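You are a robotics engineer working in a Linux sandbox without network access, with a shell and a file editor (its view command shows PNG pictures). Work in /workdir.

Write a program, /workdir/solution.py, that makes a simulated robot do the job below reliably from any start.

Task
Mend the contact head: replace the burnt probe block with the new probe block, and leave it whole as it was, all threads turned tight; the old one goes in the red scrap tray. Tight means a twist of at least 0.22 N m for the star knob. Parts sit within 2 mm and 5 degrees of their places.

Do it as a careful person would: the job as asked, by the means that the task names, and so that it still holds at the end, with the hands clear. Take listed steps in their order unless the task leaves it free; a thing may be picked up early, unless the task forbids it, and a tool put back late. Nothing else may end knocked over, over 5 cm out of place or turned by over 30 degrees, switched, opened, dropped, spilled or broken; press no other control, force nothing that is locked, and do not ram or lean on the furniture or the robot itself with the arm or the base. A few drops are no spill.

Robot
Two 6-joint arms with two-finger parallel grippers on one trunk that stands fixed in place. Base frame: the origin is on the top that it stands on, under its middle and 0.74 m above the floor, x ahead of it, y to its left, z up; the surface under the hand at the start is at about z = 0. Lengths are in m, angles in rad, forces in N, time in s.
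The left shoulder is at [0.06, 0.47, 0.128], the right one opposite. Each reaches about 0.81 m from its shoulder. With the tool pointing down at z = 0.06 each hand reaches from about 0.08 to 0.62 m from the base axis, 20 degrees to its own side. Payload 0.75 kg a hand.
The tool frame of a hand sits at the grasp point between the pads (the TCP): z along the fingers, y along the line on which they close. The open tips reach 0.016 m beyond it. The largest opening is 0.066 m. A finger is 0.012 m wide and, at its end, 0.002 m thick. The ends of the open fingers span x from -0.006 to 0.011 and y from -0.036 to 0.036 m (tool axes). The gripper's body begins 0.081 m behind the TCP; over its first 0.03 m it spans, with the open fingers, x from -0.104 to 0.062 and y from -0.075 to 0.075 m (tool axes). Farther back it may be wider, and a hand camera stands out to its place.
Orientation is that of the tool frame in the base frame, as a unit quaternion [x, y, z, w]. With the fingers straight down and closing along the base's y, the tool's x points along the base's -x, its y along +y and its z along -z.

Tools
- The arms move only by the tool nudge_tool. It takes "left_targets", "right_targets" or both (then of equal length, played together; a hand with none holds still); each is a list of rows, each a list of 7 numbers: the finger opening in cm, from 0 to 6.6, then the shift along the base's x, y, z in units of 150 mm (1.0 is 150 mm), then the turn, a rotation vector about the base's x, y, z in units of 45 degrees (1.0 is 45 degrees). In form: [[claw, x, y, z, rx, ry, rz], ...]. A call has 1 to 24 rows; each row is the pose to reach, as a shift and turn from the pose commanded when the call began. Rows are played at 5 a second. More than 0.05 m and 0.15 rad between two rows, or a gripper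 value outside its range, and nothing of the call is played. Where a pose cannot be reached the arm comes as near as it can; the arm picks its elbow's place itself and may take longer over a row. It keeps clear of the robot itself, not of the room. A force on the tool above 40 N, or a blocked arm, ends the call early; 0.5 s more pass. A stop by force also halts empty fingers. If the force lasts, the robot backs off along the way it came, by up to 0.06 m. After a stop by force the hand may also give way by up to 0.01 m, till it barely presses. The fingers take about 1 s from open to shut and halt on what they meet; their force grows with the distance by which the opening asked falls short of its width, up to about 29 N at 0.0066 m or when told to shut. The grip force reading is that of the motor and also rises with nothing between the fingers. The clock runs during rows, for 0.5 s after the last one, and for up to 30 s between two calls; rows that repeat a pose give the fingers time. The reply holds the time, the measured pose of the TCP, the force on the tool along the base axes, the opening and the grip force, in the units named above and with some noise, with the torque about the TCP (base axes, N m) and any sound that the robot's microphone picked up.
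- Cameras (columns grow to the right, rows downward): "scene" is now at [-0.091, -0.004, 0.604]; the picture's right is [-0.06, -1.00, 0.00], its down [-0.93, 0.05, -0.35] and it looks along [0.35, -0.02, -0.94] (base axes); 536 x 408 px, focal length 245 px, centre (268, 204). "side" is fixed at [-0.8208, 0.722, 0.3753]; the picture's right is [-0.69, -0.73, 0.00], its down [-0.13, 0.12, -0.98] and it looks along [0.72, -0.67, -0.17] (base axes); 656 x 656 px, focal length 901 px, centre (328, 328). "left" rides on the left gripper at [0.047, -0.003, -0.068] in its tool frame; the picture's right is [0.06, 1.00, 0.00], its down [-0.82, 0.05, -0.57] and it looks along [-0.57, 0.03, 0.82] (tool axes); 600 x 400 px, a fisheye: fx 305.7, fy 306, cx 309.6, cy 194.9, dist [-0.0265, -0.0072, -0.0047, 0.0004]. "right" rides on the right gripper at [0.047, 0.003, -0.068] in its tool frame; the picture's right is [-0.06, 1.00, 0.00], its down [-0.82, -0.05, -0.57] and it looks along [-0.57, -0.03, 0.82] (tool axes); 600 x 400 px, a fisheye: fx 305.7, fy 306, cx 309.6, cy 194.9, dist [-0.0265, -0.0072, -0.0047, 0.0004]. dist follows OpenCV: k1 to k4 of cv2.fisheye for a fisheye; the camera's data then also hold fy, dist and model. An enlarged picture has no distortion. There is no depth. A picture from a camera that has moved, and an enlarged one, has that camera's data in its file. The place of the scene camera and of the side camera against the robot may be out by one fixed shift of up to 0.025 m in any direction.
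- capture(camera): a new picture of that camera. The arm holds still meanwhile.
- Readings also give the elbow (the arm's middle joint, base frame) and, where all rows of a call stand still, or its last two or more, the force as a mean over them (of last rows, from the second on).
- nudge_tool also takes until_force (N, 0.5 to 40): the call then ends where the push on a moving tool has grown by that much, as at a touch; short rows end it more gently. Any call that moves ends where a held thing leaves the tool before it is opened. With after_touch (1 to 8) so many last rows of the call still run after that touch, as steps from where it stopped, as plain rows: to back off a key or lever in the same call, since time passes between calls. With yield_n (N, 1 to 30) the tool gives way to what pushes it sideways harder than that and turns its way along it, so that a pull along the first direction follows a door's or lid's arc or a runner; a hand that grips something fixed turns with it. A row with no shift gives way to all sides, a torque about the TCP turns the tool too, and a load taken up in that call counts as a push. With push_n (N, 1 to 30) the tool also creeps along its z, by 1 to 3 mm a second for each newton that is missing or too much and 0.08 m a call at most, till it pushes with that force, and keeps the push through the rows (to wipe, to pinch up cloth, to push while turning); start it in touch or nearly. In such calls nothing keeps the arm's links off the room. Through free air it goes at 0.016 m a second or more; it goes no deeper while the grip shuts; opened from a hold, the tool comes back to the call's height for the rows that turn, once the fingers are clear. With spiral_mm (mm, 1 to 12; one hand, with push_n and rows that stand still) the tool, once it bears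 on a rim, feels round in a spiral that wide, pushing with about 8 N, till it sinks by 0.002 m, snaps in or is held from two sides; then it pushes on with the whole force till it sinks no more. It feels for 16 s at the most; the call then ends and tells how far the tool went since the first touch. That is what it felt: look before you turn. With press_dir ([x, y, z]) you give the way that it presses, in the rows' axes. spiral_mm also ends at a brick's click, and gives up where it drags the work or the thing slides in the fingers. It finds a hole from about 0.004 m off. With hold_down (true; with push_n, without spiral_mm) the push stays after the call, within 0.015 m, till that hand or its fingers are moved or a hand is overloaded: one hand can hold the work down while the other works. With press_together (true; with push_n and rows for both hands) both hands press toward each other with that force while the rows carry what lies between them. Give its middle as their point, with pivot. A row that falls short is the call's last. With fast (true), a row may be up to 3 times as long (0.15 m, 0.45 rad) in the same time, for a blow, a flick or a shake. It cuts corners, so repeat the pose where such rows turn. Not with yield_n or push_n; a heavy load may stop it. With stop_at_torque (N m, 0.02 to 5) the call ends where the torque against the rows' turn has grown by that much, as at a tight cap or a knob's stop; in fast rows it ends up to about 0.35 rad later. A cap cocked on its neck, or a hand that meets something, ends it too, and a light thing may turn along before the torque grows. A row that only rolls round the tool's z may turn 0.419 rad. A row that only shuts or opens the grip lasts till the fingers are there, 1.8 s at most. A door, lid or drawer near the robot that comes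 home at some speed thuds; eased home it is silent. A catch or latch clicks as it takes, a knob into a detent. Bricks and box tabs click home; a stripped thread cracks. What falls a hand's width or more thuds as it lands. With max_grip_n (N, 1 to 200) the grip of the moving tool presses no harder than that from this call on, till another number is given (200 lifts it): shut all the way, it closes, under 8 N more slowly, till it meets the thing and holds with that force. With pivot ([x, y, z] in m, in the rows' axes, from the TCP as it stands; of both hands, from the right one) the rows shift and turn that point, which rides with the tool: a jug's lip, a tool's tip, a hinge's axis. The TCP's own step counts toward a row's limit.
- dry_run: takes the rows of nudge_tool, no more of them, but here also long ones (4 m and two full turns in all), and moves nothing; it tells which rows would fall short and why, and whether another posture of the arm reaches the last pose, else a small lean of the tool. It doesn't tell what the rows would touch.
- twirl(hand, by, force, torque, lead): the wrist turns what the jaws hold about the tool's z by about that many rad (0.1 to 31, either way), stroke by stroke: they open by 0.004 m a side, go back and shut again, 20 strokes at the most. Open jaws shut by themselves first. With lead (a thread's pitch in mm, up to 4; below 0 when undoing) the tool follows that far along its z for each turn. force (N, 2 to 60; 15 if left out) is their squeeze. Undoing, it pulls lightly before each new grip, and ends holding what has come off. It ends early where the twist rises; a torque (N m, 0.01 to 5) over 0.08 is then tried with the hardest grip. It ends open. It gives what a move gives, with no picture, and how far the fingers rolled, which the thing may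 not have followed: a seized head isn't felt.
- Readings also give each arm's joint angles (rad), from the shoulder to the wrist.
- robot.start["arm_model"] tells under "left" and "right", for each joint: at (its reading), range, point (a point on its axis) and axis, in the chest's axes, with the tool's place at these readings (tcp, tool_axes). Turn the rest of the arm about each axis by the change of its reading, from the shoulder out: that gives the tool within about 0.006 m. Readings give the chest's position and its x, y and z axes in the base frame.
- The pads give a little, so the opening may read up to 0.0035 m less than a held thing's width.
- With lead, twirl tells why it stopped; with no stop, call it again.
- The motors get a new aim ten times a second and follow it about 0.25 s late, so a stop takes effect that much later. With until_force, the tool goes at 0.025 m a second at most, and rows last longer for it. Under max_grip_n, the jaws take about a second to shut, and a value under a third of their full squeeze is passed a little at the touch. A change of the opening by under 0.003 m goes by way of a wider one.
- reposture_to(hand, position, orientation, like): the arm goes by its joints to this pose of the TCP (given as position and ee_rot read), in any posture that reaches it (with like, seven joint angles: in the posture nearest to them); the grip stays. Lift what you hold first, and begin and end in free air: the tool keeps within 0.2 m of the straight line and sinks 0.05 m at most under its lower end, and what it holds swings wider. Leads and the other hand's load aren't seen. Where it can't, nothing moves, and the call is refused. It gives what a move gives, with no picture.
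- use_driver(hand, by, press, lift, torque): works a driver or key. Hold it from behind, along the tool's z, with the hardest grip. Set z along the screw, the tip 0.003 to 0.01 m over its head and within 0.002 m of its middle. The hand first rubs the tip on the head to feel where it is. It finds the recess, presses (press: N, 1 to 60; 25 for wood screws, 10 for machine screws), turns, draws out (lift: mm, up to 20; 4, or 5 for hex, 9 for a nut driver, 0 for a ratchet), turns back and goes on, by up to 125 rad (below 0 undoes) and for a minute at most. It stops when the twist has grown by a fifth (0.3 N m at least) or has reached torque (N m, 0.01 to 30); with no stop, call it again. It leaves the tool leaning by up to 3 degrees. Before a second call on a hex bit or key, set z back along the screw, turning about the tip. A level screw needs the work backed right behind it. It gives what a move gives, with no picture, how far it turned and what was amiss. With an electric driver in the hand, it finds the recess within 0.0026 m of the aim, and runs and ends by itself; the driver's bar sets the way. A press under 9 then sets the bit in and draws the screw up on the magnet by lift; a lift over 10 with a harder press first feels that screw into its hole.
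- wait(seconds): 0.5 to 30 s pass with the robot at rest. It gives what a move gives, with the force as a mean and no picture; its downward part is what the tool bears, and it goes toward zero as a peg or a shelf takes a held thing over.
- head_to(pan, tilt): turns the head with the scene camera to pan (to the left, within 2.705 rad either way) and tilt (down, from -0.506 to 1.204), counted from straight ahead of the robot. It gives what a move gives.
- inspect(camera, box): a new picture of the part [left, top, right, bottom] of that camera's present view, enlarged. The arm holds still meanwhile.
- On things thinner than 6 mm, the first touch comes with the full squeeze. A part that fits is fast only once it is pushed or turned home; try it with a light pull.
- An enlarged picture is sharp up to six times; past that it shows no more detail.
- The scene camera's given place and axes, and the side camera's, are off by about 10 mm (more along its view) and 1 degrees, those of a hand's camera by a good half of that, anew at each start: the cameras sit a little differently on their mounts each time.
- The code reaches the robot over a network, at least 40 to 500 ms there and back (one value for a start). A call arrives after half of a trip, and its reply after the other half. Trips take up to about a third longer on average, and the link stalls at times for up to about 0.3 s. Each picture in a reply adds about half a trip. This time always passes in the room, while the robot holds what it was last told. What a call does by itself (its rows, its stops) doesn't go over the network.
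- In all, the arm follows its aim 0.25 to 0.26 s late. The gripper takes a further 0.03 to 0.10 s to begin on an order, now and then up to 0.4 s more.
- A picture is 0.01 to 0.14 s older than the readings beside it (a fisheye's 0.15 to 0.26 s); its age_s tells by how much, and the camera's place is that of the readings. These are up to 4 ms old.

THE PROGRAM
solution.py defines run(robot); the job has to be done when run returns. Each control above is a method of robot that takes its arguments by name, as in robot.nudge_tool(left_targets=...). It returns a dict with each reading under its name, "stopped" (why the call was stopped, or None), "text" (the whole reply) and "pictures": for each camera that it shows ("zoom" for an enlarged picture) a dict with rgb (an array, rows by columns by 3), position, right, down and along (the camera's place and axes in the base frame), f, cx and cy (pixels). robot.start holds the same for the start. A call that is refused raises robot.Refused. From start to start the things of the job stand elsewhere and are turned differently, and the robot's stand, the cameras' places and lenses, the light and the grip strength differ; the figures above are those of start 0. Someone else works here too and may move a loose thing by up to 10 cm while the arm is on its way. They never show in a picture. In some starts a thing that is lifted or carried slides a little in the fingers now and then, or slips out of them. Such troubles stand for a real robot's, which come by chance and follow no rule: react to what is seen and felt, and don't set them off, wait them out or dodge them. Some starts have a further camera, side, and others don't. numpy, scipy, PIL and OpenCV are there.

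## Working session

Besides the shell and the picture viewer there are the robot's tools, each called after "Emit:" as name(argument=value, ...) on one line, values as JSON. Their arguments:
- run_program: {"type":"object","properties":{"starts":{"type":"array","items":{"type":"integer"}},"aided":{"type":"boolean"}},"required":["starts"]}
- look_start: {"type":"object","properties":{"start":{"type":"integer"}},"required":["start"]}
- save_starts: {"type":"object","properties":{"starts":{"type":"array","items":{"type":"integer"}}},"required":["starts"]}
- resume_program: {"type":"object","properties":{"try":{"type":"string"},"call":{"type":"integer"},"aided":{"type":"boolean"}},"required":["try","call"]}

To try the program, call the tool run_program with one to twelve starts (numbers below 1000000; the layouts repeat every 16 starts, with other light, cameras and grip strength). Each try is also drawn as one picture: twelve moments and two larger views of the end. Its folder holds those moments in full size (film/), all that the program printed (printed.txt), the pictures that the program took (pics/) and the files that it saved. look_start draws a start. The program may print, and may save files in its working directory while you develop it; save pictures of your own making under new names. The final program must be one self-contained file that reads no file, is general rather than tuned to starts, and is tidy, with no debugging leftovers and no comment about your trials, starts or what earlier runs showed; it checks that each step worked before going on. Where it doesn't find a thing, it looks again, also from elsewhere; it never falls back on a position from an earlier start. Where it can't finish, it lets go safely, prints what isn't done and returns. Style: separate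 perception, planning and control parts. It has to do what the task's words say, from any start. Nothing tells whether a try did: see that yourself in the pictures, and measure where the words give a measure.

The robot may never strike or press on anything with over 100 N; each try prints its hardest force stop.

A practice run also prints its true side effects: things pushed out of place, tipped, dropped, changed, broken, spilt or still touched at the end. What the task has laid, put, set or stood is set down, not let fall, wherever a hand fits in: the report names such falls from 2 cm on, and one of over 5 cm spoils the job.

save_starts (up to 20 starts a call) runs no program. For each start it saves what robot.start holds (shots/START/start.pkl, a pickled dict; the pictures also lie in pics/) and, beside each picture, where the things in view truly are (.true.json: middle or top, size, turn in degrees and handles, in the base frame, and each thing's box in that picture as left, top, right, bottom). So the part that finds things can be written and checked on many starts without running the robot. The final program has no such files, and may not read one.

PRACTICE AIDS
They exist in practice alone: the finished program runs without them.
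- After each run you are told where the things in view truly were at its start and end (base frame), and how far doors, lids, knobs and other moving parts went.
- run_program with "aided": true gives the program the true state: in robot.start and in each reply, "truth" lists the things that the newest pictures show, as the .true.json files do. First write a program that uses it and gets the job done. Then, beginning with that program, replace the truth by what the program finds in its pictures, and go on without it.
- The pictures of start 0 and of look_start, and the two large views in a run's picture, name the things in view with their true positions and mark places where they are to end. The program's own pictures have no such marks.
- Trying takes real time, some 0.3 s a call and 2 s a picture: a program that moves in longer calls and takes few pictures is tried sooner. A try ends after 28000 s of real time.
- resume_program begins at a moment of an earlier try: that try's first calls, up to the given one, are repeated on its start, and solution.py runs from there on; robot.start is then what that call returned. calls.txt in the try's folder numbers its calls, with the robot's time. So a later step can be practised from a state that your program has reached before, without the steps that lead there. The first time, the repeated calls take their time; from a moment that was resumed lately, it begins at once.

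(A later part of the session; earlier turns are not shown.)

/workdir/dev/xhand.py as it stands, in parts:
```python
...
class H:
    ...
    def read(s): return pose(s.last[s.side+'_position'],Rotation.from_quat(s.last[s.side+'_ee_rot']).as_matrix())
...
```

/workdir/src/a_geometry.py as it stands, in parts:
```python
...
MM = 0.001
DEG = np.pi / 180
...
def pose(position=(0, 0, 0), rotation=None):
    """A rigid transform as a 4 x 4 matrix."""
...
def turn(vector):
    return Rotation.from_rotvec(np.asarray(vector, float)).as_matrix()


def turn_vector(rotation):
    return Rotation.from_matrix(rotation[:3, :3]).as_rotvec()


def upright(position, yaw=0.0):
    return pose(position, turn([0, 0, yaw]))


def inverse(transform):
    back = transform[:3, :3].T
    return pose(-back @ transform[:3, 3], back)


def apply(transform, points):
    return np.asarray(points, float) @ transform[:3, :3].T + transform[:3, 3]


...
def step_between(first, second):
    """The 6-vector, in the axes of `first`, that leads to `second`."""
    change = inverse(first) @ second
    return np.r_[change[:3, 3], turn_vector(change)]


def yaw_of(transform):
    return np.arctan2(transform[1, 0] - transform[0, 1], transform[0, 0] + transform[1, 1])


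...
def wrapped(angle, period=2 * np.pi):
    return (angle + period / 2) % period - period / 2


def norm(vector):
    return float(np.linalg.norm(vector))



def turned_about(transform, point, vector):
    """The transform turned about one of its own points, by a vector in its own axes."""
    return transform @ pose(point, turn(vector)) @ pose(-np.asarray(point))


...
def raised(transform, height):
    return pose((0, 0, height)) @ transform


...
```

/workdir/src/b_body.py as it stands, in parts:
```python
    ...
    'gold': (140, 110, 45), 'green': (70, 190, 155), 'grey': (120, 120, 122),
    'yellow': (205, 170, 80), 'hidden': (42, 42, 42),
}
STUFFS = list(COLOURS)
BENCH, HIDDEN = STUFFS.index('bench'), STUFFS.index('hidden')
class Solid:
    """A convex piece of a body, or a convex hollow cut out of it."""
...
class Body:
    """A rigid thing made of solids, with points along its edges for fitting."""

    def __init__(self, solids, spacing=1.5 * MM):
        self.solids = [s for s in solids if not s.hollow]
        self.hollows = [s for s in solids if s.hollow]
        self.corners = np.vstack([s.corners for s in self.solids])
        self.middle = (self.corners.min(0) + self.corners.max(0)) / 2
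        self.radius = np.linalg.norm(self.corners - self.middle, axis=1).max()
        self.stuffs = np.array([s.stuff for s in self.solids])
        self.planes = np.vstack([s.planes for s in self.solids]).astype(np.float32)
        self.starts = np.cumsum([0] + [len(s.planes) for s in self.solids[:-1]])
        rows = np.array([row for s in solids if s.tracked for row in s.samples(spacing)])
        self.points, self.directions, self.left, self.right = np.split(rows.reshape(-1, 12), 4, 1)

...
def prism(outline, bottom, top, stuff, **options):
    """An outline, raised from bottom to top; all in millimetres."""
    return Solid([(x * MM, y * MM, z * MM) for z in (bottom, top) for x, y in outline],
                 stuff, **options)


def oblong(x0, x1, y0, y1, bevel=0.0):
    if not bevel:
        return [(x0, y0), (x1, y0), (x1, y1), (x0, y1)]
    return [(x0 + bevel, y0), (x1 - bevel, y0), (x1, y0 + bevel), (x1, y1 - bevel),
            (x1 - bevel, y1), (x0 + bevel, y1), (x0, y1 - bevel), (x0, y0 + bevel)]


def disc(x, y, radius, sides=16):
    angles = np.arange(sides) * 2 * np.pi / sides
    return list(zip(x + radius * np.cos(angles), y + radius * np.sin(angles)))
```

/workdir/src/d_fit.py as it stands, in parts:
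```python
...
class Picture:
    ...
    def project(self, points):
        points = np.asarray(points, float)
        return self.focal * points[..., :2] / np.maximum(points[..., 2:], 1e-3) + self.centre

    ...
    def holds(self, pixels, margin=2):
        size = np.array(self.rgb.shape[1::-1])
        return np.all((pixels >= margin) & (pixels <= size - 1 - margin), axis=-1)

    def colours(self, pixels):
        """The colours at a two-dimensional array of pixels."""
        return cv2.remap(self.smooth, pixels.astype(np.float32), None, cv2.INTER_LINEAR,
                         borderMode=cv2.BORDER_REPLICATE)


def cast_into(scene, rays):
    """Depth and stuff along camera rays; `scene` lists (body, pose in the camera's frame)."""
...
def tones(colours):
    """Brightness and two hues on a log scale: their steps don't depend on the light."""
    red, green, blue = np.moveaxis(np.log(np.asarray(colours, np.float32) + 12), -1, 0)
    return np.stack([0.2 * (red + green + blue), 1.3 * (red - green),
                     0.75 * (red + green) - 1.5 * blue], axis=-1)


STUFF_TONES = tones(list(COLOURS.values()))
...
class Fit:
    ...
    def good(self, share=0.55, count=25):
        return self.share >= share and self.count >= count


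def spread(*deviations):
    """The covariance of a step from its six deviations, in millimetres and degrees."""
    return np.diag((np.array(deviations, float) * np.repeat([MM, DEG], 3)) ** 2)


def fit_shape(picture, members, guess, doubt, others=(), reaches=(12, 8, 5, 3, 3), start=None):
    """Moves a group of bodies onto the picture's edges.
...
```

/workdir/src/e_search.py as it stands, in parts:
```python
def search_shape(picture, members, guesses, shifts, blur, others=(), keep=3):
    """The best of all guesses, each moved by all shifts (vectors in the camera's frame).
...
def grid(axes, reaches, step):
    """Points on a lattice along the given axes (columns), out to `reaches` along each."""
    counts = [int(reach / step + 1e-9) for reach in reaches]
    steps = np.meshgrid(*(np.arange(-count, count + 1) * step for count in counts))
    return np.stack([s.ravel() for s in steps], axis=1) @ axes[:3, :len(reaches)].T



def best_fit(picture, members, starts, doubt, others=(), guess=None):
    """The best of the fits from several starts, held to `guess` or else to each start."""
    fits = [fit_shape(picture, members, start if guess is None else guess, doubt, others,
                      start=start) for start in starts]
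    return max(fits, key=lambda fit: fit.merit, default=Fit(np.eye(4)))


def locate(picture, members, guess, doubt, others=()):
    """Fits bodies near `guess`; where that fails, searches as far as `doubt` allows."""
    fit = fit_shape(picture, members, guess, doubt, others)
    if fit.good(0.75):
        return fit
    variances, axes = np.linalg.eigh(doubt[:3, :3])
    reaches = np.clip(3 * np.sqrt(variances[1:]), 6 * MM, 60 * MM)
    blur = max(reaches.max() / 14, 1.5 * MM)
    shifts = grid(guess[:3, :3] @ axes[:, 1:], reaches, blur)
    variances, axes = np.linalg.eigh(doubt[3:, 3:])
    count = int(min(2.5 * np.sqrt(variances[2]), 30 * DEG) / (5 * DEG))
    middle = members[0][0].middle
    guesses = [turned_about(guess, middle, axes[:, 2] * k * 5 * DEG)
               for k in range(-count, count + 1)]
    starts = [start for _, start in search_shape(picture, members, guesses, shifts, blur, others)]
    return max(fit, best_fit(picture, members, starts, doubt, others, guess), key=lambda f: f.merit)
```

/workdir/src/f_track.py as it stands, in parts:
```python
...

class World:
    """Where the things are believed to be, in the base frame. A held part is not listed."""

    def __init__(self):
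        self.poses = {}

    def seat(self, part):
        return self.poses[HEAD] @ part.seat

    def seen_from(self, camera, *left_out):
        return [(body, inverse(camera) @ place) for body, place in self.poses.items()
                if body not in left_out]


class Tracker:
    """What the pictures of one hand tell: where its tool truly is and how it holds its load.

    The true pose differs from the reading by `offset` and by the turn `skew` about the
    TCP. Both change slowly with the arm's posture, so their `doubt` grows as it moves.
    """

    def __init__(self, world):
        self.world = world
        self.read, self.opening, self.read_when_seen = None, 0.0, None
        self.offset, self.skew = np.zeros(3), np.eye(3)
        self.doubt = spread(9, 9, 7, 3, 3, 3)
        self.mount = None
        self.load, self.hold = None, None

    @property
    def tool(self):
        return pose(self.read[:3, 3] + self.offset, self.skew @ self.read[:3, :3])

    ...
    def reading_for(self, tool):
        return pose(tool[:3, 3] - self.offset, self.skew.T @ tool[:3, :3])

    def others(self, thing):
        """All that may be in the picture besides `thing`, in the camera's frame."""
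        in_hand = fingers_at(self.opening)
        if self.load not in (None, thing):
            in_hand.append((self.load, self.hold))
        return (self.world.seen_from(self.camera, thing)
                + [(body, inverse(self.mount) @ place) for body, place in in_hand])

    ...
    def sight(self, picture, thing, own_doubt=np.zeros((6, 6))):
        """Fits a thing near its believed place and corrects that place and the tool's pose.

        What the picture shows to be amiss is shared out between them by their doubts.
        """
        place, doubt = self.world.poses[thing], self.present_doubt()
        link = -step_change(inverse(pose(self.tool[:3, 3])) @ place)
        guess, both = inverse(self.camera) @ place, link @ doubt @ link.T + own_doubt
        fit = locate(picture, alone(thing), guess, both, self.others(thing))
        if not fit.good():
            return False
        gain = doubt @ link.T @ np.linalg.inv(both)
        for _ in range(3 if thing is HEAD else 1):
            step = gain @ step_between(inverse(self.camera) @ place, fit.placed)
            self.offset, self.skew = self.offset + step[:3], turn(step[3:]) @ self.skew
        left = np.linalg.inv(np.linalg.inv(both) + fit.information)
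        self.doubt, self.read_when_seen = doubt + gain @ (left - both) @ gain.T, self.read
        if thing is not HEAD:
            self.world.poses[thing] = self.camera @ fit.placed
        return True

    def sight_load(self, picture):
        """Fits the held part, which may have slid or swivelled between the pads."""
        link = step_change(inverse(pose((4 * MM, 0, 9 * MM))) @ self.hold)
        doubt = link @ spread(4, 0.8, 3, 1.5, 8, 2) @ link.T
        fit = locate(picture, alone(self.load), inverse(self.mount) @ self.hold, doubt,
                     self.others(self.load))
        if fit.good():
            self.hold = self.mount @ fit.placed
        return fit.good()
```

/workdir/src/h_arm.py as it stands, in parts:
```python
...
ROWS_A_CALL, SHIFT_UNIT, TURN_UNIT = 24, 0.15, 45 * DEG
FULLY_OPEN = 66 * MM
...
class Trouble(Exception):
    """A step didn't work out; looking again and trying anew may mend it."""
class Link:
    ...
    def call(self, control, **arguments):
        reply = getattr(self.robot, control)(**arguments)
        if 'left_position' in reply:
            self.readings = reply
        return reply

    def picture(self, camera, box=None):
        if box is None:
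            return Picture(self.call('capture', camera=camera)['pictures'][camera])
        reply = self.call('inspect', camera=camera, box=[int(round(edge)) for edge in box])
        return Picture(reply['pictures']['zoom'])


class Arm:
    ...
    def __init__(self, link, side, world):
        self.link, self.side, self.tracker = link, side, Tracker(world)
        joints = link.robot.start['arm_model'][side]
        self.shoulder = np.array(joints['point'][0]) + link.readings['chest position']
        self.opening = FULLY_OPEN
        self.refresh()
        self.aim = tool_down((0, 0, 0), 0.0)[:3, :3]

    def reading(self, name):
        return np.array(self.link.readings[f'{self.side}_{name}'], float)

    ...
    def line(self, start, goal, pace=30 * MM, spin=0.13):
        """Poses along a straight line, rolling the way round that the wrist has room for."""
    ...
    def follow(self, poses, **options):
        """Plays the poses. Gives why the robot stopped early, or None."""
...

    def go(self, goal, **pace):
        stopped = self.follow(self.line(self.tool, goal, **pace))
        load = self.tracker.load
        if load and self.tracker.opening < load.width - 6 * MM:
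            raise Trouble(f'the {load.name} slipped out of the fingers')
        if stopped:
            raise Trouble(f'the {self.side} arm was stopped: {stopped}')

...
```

View /tmp/m.png

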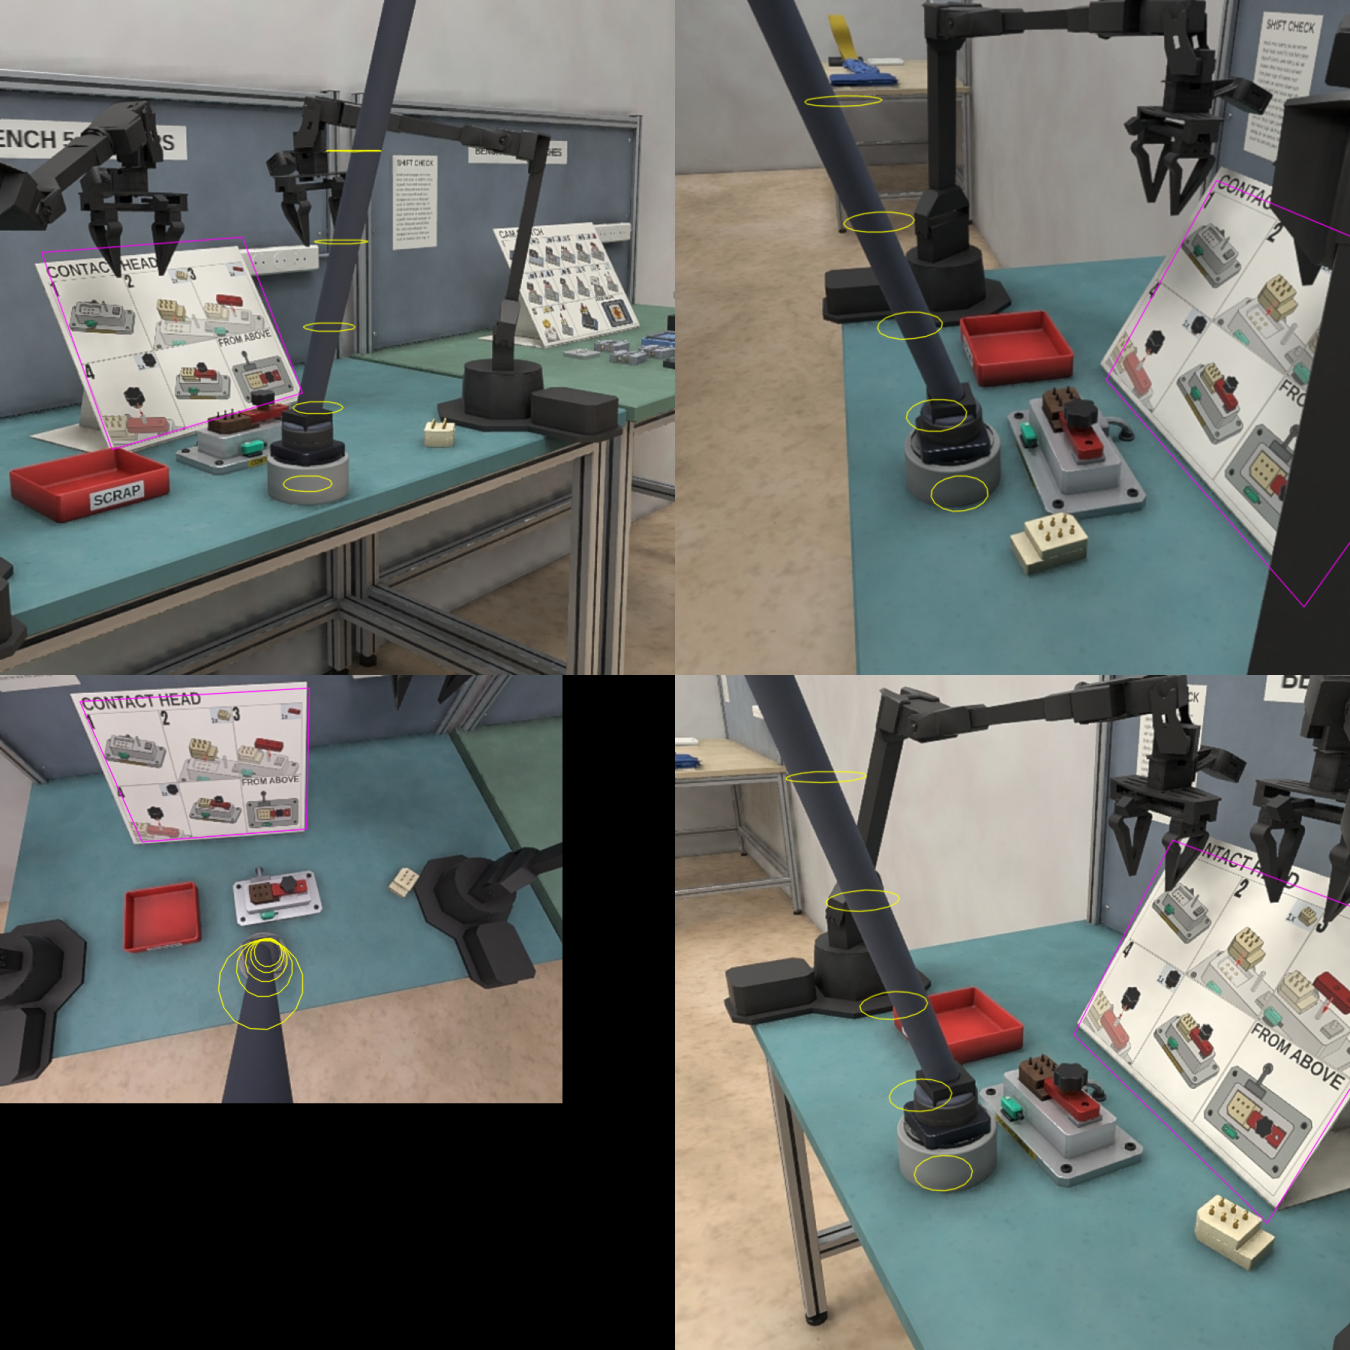

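```bash
cd /workdir && python3 - <<'E'
p='src/b_body.py'; s=open(p).read()
s=s.replace("""    'yellow': (205, 170, 80), 'hidden': (42, 42, 42),
""","""    'yellow': (205, 170, 80), 'paper': (235, 230, 215), 'sheen': (75, 110, 110),
    'hidden': (42, 42, 42),
""")
s=s.replace("""    def __init__(self, solids, spacing=1.5 * MM):
""","""    def __init__(self, name, stuff, solids, spacing=1.5 * MM):
        self.name, self.stuff = name, STUFFS.index(stuff)
        self.period, self.looks = 2 * np.pi, [self]
""")
s=s.replace('''"""A rigid thing made of solids, with points along its edges for fitting."""''','''"""A rigid thing made of solids, with points along its edges for fitting.

    `stuff` is its main colour, `period` the turn about z after which it looks the same,
    and `looks` lists the bodies that it may appear as.
    """''')
open(p,'w').write(s)
E
cat > src/c_shapes.py <<'E'


class Part(Body):
    """A loose part. Its origin lies in its underside and the fingers close along its x.

    `seat` is its place in the head's frame, `entry` how far above that it first meets the
    head, and `grasp` the place of the TCP when it is held (all given in millimetres).
    """

    def __init__(self, name, stuff, solids, seat, entry, grasp, spacing=1.2 * MM):
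        super().__init__(name, stuff, solids, spacing)
        self.seat, self.entry = pose(np.array(seat) * MM), entry * MM
        self.hull = self.corners[ConvexHull(self.corners).vertices]
        self.surface = np.vstack([self.hull, self.points[::8]])
        self.usual_grasp = tool_down(np.array(grasp) * MM, 90 * DEG)


CONTACTS = [(x, y) for x in (-7, 9) for y in (-5, 7, 19)]
PITCH, THREAD_LENGTH = 1.25 * MM, 7.5 * MM
PAD = np.array([4, 0, 9]) * MM


def make_head():
    """The origin lies on the bench under the stud, and y points to the probe block."""
    sensor = [(x, y, z) for y in (37.6, 66.8) for x, z in oblong(-46.85, -35.7, 22.3, 29.7, 0.85)]
    pocket = [(-21, 21), (21, 21), (21, 83), (-13, 83), (-21, 75)]
    solids = [prism(disc(x, 52 + y, 3.37), 34.3, 34.35, 'yellow') for x, y in CONTACTS]
    solids += [prism(disc(x, y, 5.86), 12.1, 14.64, 'black')
               for x in (-39, 39) for y in (-58.1, 106)]
    solids += [prism(oblong(-51.78, 51.78, -70.8, 118.66, 7.9), 12, 12.28, 'metal'),
               prism(oblong(-31, 31, -46, 93.8, 4), 12.28, 42.1, 'metal'),
               prism(pocket, 34.33, 43, 'metal', hollow=True, tracked=False),
               prism(oblong(-15, 15, -39, -19), 42, 48, 'metal', tracked=False),
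               Solid(np.array(sensor) * MM, 'green')]
    solids += [prism(outline, bottom, top, 'hidden', tracked=False) for outline, bottom, top in (
        (disc(0, 0, 4.3, 8), 42, 74), (disc(0, -29, 3.8, 8), 48, 57),
        (oblong(-48, -31, 40, 65), 12, 22), (oblong(-45, -37, 28, 37), 21, 30),
        (oblong(30, 48, 31, 76), 13, 35), (oblong(44, 84, 42, 62), 0, 31))]
    return Body('contact head', 'metal', solids)


def make_block(name, stuff, pins):
    def outline(y0):
        return [(-19.4, y0), (19.4, y0), (20, y0 + 0.6), (20, 29.4), (19.4, 30),
                (-12.1, 30), (-20, 22.1), (-20, y0 + 0.6)]
    solids = [prism(outline(-29.8), 0, 13.8, stuff), prism(outline(-15.9), 13.8, 24.9, stuff)]
    solids += [prism(disc(x, y, radius, 8), bottom, top, pins) for x, y in CONTACTS
               for radius, bottom, top in ((2.4, 24.9, 28.6), (1.9, 28.6, 33.2))]
    return Part(name, stuff, solids, seat=(0, 52, 34), entry=8, grasp=(0, 5, 29))


def make_bar():
    solids = [prism(disc(0, y, 4.2), 11.98, 12.02, 'black') for y in (0, -29)]
    solids += [prism(oblong(-13, 13, -40, 34, 3), 0, 12, 'red')]
    return Part('clamp bar', 'red', solids, seat=(0, 0, 48), entry=26, grasp=(0, 0, 18))


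def make_knob():
    """The glossy sides mirror the bench when it is near, so the knob has a second look."""
    angles = np.arange(37) * 2 * np.pi / 36
    radii = 16.37 - 1.65 * np.cos(6 * angles)
    rim = np.c_[radii * np.cos(angles), radii * np.sin(angles)]

    def star(bottom):
        return [prism([(0, 0), rim[k], rim[k + 1]], bottom, 24.7, 'black') for k in range(36)]
    hub = prism(disc(0, 0, 9), 0, 9.75, 'hidden', tracked=False)
    knob = Part('star knob', 'black', star(9.75) + [hub], seat=(0, 0, 60), entry=14,
                grasp=(0, 0, 26), spacing=1.5 * MM)
    knob.period = 60 * DEG
    knob.looks.append(Body('star knob', 'black', star(24.5)))
    return knob


def make_tray():
    solids = [prism(oblong(-65, 65, -75, 75, 4), 0, 35, 'red'),
              prism(oblong(-61, 61, -71, 71, 3), 4, 36, 'red', hollow=True, tracked=False)]
    tray = Body('scrap tray', 'red', solids, 3 * MM)
    tray.period = np.pi
    return tray


def make_leaflet():
    """A board that leans back toward its x; the origin is the middle of its lower edge."""
    board = [(x + depth, y, z) for x, z in ((0, 0), (135, 265)) for y in (-210, 210)
             for depth in (0, 2)]
    prop = [(x, y, z) for x, z in ((2, 0), (193, 0), (120, 230)) for y in (-140, 140)]
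    return Body('leaflet', 'paper', [Solid(np.array(board) * MM, 'paper'),
                                     Solid(np.array(prop) * MM, 'hidden', tracked=False)], 8 * MM)


def make_stand(shoulders):
    """The robot's own fixed parts on the bench: the camera's mast and the arms' feet."""
    pole = [(x + lean, y, z) for lean, z in ((0, 100), (-150, 500)) for x, y in disc(0, 0, 24, 8)]
    solids = [Solid(np.array(pole) * MM, 'hidden', tracked=False)]
    columns = [(0, 0, 53, 78), (0, 0, 36, 115)]
    columns += [(x / MM, y / MM, *size) for x, y, _ in shoulders for size in ((98, 14), (70, 80))]
    solids += [prism(disc(x, y, radius, 12), 0, top, 'hidden', tracked=False)
               for x, y, radius, top in columns]
    return Body('robot', 'hidden', solids)


def make_finger(side):
    """A finger in the tool's frame, its pad in the plane y = 0."""
    tip = [(x, side * y, 16) for x in (-1.0, 8.9) for y in (-0.2, 1.4)]
    waist = [(x, side * y, -14) for x in (-11.7, 14.7) for y in (2.85, 15.3)]
    root = [(x, side * y, -60) for x in (-28, 27) for y in (5, 40)]
    return Body('finger', 'black', [Solid(np.array(tip + waist) * MM, 'black'),
                                    Solid(np.array(waist + root) * MM, 'hidden', tracked=False)],
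                0.8 * MM)


HEAD, BAR, KNOB = make_head(), make_bar(), make_knob()
TRAY, LEAFLET = make_tray(), make_leaflet()
BURNT = make_block('burnt probe block', 'burnt', 'hidden')
NEW = make_block('new probe block', 'cream', 'gold')
FINGERS = {side: make_finger(side) for side in (-1, 1)}


def alone(body):
    return [(body, np.eye(4))]


def fingers_at(opening):
    return [(body, pose((0, side * opening / 2, 0))) for side, body in FINGERS.items()]


def gripper_points(opening):
    """Points on the fingers, the gripper's body and its camera, in the tool's frame."""
    slices = ((16, -1, 9, 2), (6, -5, 11, 7), (-4, -8, 13, 11), (-14, -12, 15, 16),
              (-35, -18, 20, 20), (-60, -20, 20, 22))
    points = [(x, side * (opening / MM / 2 + y), z) for z, x0, x1, outer in slices
              for x in (x0, x1) for y in (0, outer) for side in (-1, 1)]
    points += [(x, y, z) for x in np.linspace(-30, 30, 3) for y in np.linspace(-75, 75, 7)
               for z in (-81, -111, -160)]
    points += [(x, y, z) for x in (-104, -80, -55, 62) for y in (-35, 0, 35) for z in (-81, -130)]
    points += [(x, y, -62) for x in (35, 62) for y in (-20, 20)]
    return np.array(points) * MM
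E
cat >> src/a_geometry.py <<'E'


def tool_down(position, yaw=0.0):
    """The tool with its fingers straight down; at yaw 0 they close along y."""
    return pose(position, turn([0, 0, yaw]) @ np.diag([-1.0, 1, -1]))
E
cat > src/g_survey.py <<'E'


BENCH_CELL = 3 * MM
BENCH_CELLS = np.stack(np.meshgrid(np.arange(-0.07, 0.52, BENCH_CELL),
                                   np.arange(-0.48, 0.48, BENCH_CELL), [0.015]), -1)[:, :, 0]


def bench_tones(picture, camera, points):
    """The tones at a two-dimensional array of points, as if the light were the usual one.

    Also gives which of the points are in the picture.
    """
    seen = apply(inverse(camera), points)
    pixels = picture.project(seen)
    inside = picture.holds(pixels) & (seen[..., 2] > 0.02)
    tone = tones(picture.colours(np.clip(pixels, -10, 5000)))
    teal = inside & (tone[..., 1] < -0.2)
    if teal.sum() > 30:
        tone = tone + STUFF_TONES[BENCH] - np.median(tone[teal], axis=0)
    return tone, inside


def likely_spots(picture, camera, thing, world, count=3):
    """Places on the bench with a patch of the thing's colour and size, the likeliest first."""
    tone, inside = bench_tones(picture, camera, BENCH_CELLS)
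    like = np.exp(-0.5 * (((tone - STUFF_TONES[thing.stuff]) / [0.3, 0.16, 0.16]) ** 2).sum(2))
    like = np.float32(like * inside)
    size = 0.8 * np.sqrt(np.prod(np.ptp(thing.corners[:, :2], axis=0))) / BENCH_CELL
    score = cv2.GaussianBlur(like, (0, 0), 0.35 * size) - 1.2 * cv2.GaussianBlur(like, (0, 0), size)
    peaks = (score >= cv2.dilate(score, np.ones((int(size) | 1,) * 2))) & (score > 0.05)
    spots = BENCH_CELLS[peaks][np.argsort(-score[peaks])][:30]
    covers = [(body, place) for body, place in world.seen_from(camera, thing)
              if body in (LEAFLET, world.stand) or (body is TRAY and thing.stuff == TRAY.stuff)]
    if len(spots):
        spots = spots[np.isinf(cast_into(covers, apply(inverse(camera), spots))[0])]
    return spots[:count]


def resting(thing, middle, yaw, side=np.eye(3)):
    """The thing lying on the bench, rolled by `side`, with its middle over a point."""
    place = pose(rotation=turn([0, 0, yaw]) @ side)
    place[:2, 3] = np.asarray(middle)[:2] - apply(place, thing.middle)[:2]
    place[2, 3] = 0.0 if side[2, 2] > 0.99 else -apply(place, thing.corners)[:, 2].min()
    return place


def recognise(picture, camera, members, places, reach, blur, doubt, others):
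    """Searches round the given poses in the base frame, and gives the best fit."""
    back = inverse(camera)
    found = search_shape(picture, members, [back @ place for place in places],
                         grid(back, (reach, reach), blur), blur, others, keep=4)
    starts = [start for _, start in found]
    thing = members[0][0]
    if starts and thing.period > np.pi and thing is not LEAFLET:
        starts.append(turned_about(starts[0], thing.middle, (0, 0, np.pi)))
    return best_fit(picture, members, starts, doubt, others)


def find_head(picture, spot):
    """The assembled head near a spot, by a camera whose own pose is only roughly known."""
    members = alone(HEAD) + [(part, part.seat) for part in (BURNT, BAR, KNOB)]
    places = [resting(HEAD, spot, yaw * DEG) for yaw in range(0, 360, 10)]
    return recognise(picture, picture.pose, members, places, 40 * MM, 5 * MM,
                     spread(20, 20, 20, 1, 1, 10), ())


def find_leaflet(picture, camera):
    places = [upright((0.36, 0, 0), yaw * DEG) for yaw in range(-36, 37, 6)]
    return recognise(picture, camera, alone(LEAFLET), places, 0.3, 12 * MM,
                     spread(20, 20, 3, 0.5, 0.5, 6), ())


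def find_lying(picture, camera, thing, spot, others):
    """A loose thing that lies near a spot."""
    step = 15 * DEG
    places = [resting(thing, spot, yaw) for yaw in np.arange(0, thing.period - step / 2, step)]
    fits = [recognise(picture, camera, alone(look), places, 0.35 * thing.radius + 6 * MM,
                      0.06 * thing.radius, spread(10, 10, 3, 1, 1, 15), others)
            for look in thing.looks]
    return max(fits, key=lambda fit: fit.merit)


def bench_is_bare(picture, tracker, spot, radius):
    """Whether the hand's picture shows nothing but the bench round a spot."""
    points = (np.r_[spot[:2], 0.01] + grid(np.eye(3), (radius, radius), 4 * MM))[None]
    tone, inside = bench_tones(picture, tracker.camera, points)
    rays = apply(inverse(tracker.camera), points[0])
    open_view = inside[0] & np.isinf(cast_into(tracker.others(None), rays)[0])
    strange = (tone[0, :, 1] > STUFF_TONES[BENCH, 1] + 0.35) & (tone[0, :, 0] > 2.6)
    return (strange & open_view).sum() < 25
E
python3 - <<'E'
p='/workdir/src/f_track.py'; s=open(p).read()
s=s.replace("""    def __init__(self):
        self.poses = {}
""","""    def __init__(self, shoulders):
        self.stand = make_stand(shoulders)
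        self.poses = {self.stand: np.eye(4)}
""")
s=s.replace("""                if body not in left_out]
""","""                if body not in left_out]

    def gap(self, points, *left_out):
        \"\"\"How far the nearest of the points is from the things, the bench not counted.\"\"\"
        return min(body.gap(apply(inverse(place), points)) for body, place in self.poses.items()
                   if body not in left_out)

    def is_seated(self, part, lift=0.0, within=1.5 * MM, angle=3.5 * DEG):
        if part not in self.poses:
            return False
        place = nearest_alike(part, self.poses[part], self.seat(part))
        miss = step_between(raised(self.seat(part), lift), place)
        return norm(miss[:3]) < within and norm(miss[3:5 if part is KNOB else 6]) < angle

    def is_in_tray(self, part):
        corners = apply(inverse(self.poses[TRAY]) @ self.poses[part], part.hull)
        return bool(np.all(np.abs(corners[:, :2]) < TRAY.corners[:, :2].max(0))
                    and corners[:, 2].min() < 12 * MM)
""")
s=s.replace('''class World:''','''def nearest_alike(thing, place, wanted):
    """Of the poses in which the thing looks the same as at `place`, the nearest to `wanted`."""
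    yaw = yaw_of(inverse(place) @ wanted)
    return place @ upright((0, 0, 0), yaw - wrapped(yaw, thing.period))


class World:''')
s=s.replace("locate(picture, alone(thing), guess, both,","locate(picture, thing, guess, both,").replace("locate(picture, alone(self.load),","locate(picture, self.load,")
s=s.replace("inverse(pose((4 * MM, 0, 9 * MM)))","pose(-PAD)")
s=s.replace("""        self.load, self.hold = None, None

""","""        self.load, self.hold = None, None

""")
open(p,'w').write(s)
p='/workdir/src/e_search.py'; s=open(p).read()
a=s.index("def locate(")
s=s[:a]+'''def locate(picture, thing, guess, doubt, others=()):
    """Fits a thing near `guess`; where that fails, searches as far as `doubt` allows."""
    fits = [fit_shape(picture, alone(look), guess, doubt, others) for look in thing.looks]
    if not max(fits, key=lambda fit: fit.merit).good(0.75):
        variances, axes = np.linalg.eigh(doubt[:3, :3])
        reaches = np.clip(3 * np.sqrt(variances[1:]), 6 * MM, 60 * MM)
        blur = max(reaches.max() / 14, 1.5 * MM)
        shifts = grid(guess[:3, :3] @ axes[:, 1:], reaches, blur)
        variances, axes = np.linalg.eigh(doubt[3:, 3:])
        count = int(min(2.5 * np.sqrt(variances[2]), 30 * DEG) / (5 * DEG))
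        guesses = [turned_about(guess, thing.middle, axes[:, 2] * k * 5 * DEG)
                   for k in range(-count, count + 1)]
        for look in thing.looks:
            found = search_shape(picture, alone(look), guesses, shifts, blur, others)
            fits.append(best_fit(picture, alone(look), [start for _, start in found], doubt,
                                 others, guess))
    return max(fits, key=lambda fit: fit.merit)
'''
open(p,'w').write(s)
p='/workdir/src/h_arm.py'; s=open(p).read()
s=s.replace("""    def picture(self, camera, box=None):""","""    def shoulder(self, side):
        joints = self.robot.start['arm_model'][side]
        return np.array(joints['point'][0]) + self.robot.start['chest position']

    def picture(self, camera, box=None):""")
s=s.replace("""        joints = link.robot.start['arm_model'][side]
        self.shoulder = np.array(joints['point'][0]) + link.readings['chest position']
        self.opening = FULLY_OPEN
""","""        self.shoulder = link.shoulder(side)
        self.opening, self.held_width = FULLY_OPEN, 0.0
""")
s=s.replace("""        self.aim = tool_down((0, 0, 0), 0.0)[:3, :3]
""","""        upright_aim = tool_down((0, 0, 0))[:3, :3]
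        nearly = norm(turn_vector(upright_aim @ self.tracker.read[:3, :3].T)) < 3 * DEG
        self.aim = upright_aim if nearly else self.tracker.read[:3, :3]
""")
a=s.index("    def go(self")
s=s[:a]+'''    def can_follow(self, poses):
        """Whether the robot can play the poses without meeting itself or a joint's end."""
        some = np.unique(np.linspace(0, len(poses) - 1, ROWS_A_CALL).round().astype(int))
        rows = self.rows(self.tracker.read, [self.tracker.reading_for(poses[k]) for k in some])
        reply = self.link.call('dry_run', **{f'{self.side}_targets': rows})
        return 'fall short' not in reply['text']

    def check_load(self):
        load = self.tracker.load
        if load and self.tracker.opening < self.held_width - 7 * MM:
            self.tracker.load = None
            raise Trouble(f'the {load.name} slipped out of the fingers')

    def go(self, goal, **pace):
        stopped = self.follow(self.line(self.tool, goal, **pace))
        self.check_load()
        if stopped:
            raise Trouble(f'the {self.side} arm was stopped: {stopped}')

    def settle(self, goal, within=1 * MM, tries=4, **pace):
        """Goes to the goal again and again, as the soft joints come to rest short of it."""
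        for _ in range(tries):
            miss = step_between(self.tool, goal)
            if norm(miss[:3]) < within and norm(miss[3:]) < within / (100 * MM):
                break
            self.go(goal, **pace)

    def set_opening(self, opening):
        self.opening = min(opening, FULLY_OPEN)
        self.follow([self.tool])

    def shut_on(self, name, width):
        self.set_opening(0.0)
        self.held_width = self.tracker.opening
        if not -4 * MM < self.held_width - width < 6 * MM:
            self.set_opening(max(width, self.held_width) + 20 * MM)
            raise Trouble(f'the fingers did not shut well on the {name}')

    def push(self):
        """The upward force on the tool, the joints' friction included."""
        return self.reading('ft_force')[2]

    def twist(self):
        """The torque against a clockwise roll, the last joint's friction included."""
        return -float(self.reading('wrist_torque') @ self.tracker.read[:3, 2])

    def roll(self, angle, rise=0.0, spin=0.3):
        """Turns the tool about the vertical, anticlockwise as seen from above."""
        start = self.tool
        self.go(pose(start[:3, 3] + [0, 0, rise], turn([0, 0, angle]) @ start[:3, :3]), spin=spin)

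    def lift(self, height, pull=14.0):
        """Draws the load straight up, and gives up if it is held fast."""
        start, free = self.tool, self.push()
        for _ in range(int(height / (3 * MM)) + 4):
            risen = self.tool[2, 3] - start[2, 3]
            if risen > height - 2 * MM:
                return
            self.go(raised(start, min(risen + (4 * MM if risen < 3 * MM else 8 * MM), height)))
            if self.push() < min(free, 0.0) - pull and self.tool[2, 3] - start[2, 3] < risen + MM:
                self.settle(start)
                raise Trouble('the part did not come free')

    def lower(self, goal, press, step=2 * MM):
        """Lowers the tool along the vertical through `goal` till it presses or is below it."""
        free = []
        for _ in range(int((self.tool[2, 3] - goal[2, 3]) / step) + 14):
            height = self.tool[2, 3] - goal[2, 3]
            self.go(raised(goal, height - step))
            sunk = height - (self.tool[2, 3] - goal[2, 3])
            if sunk > step / 2:
                free.append(self.push())
            elif self.push() > (np.median(free) if free else 3.0) + press:
                return True
            if height < -4 * MM:
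                break
        return False
'''
open(p,'w').write(s)
E
```

```text
(no output)
```

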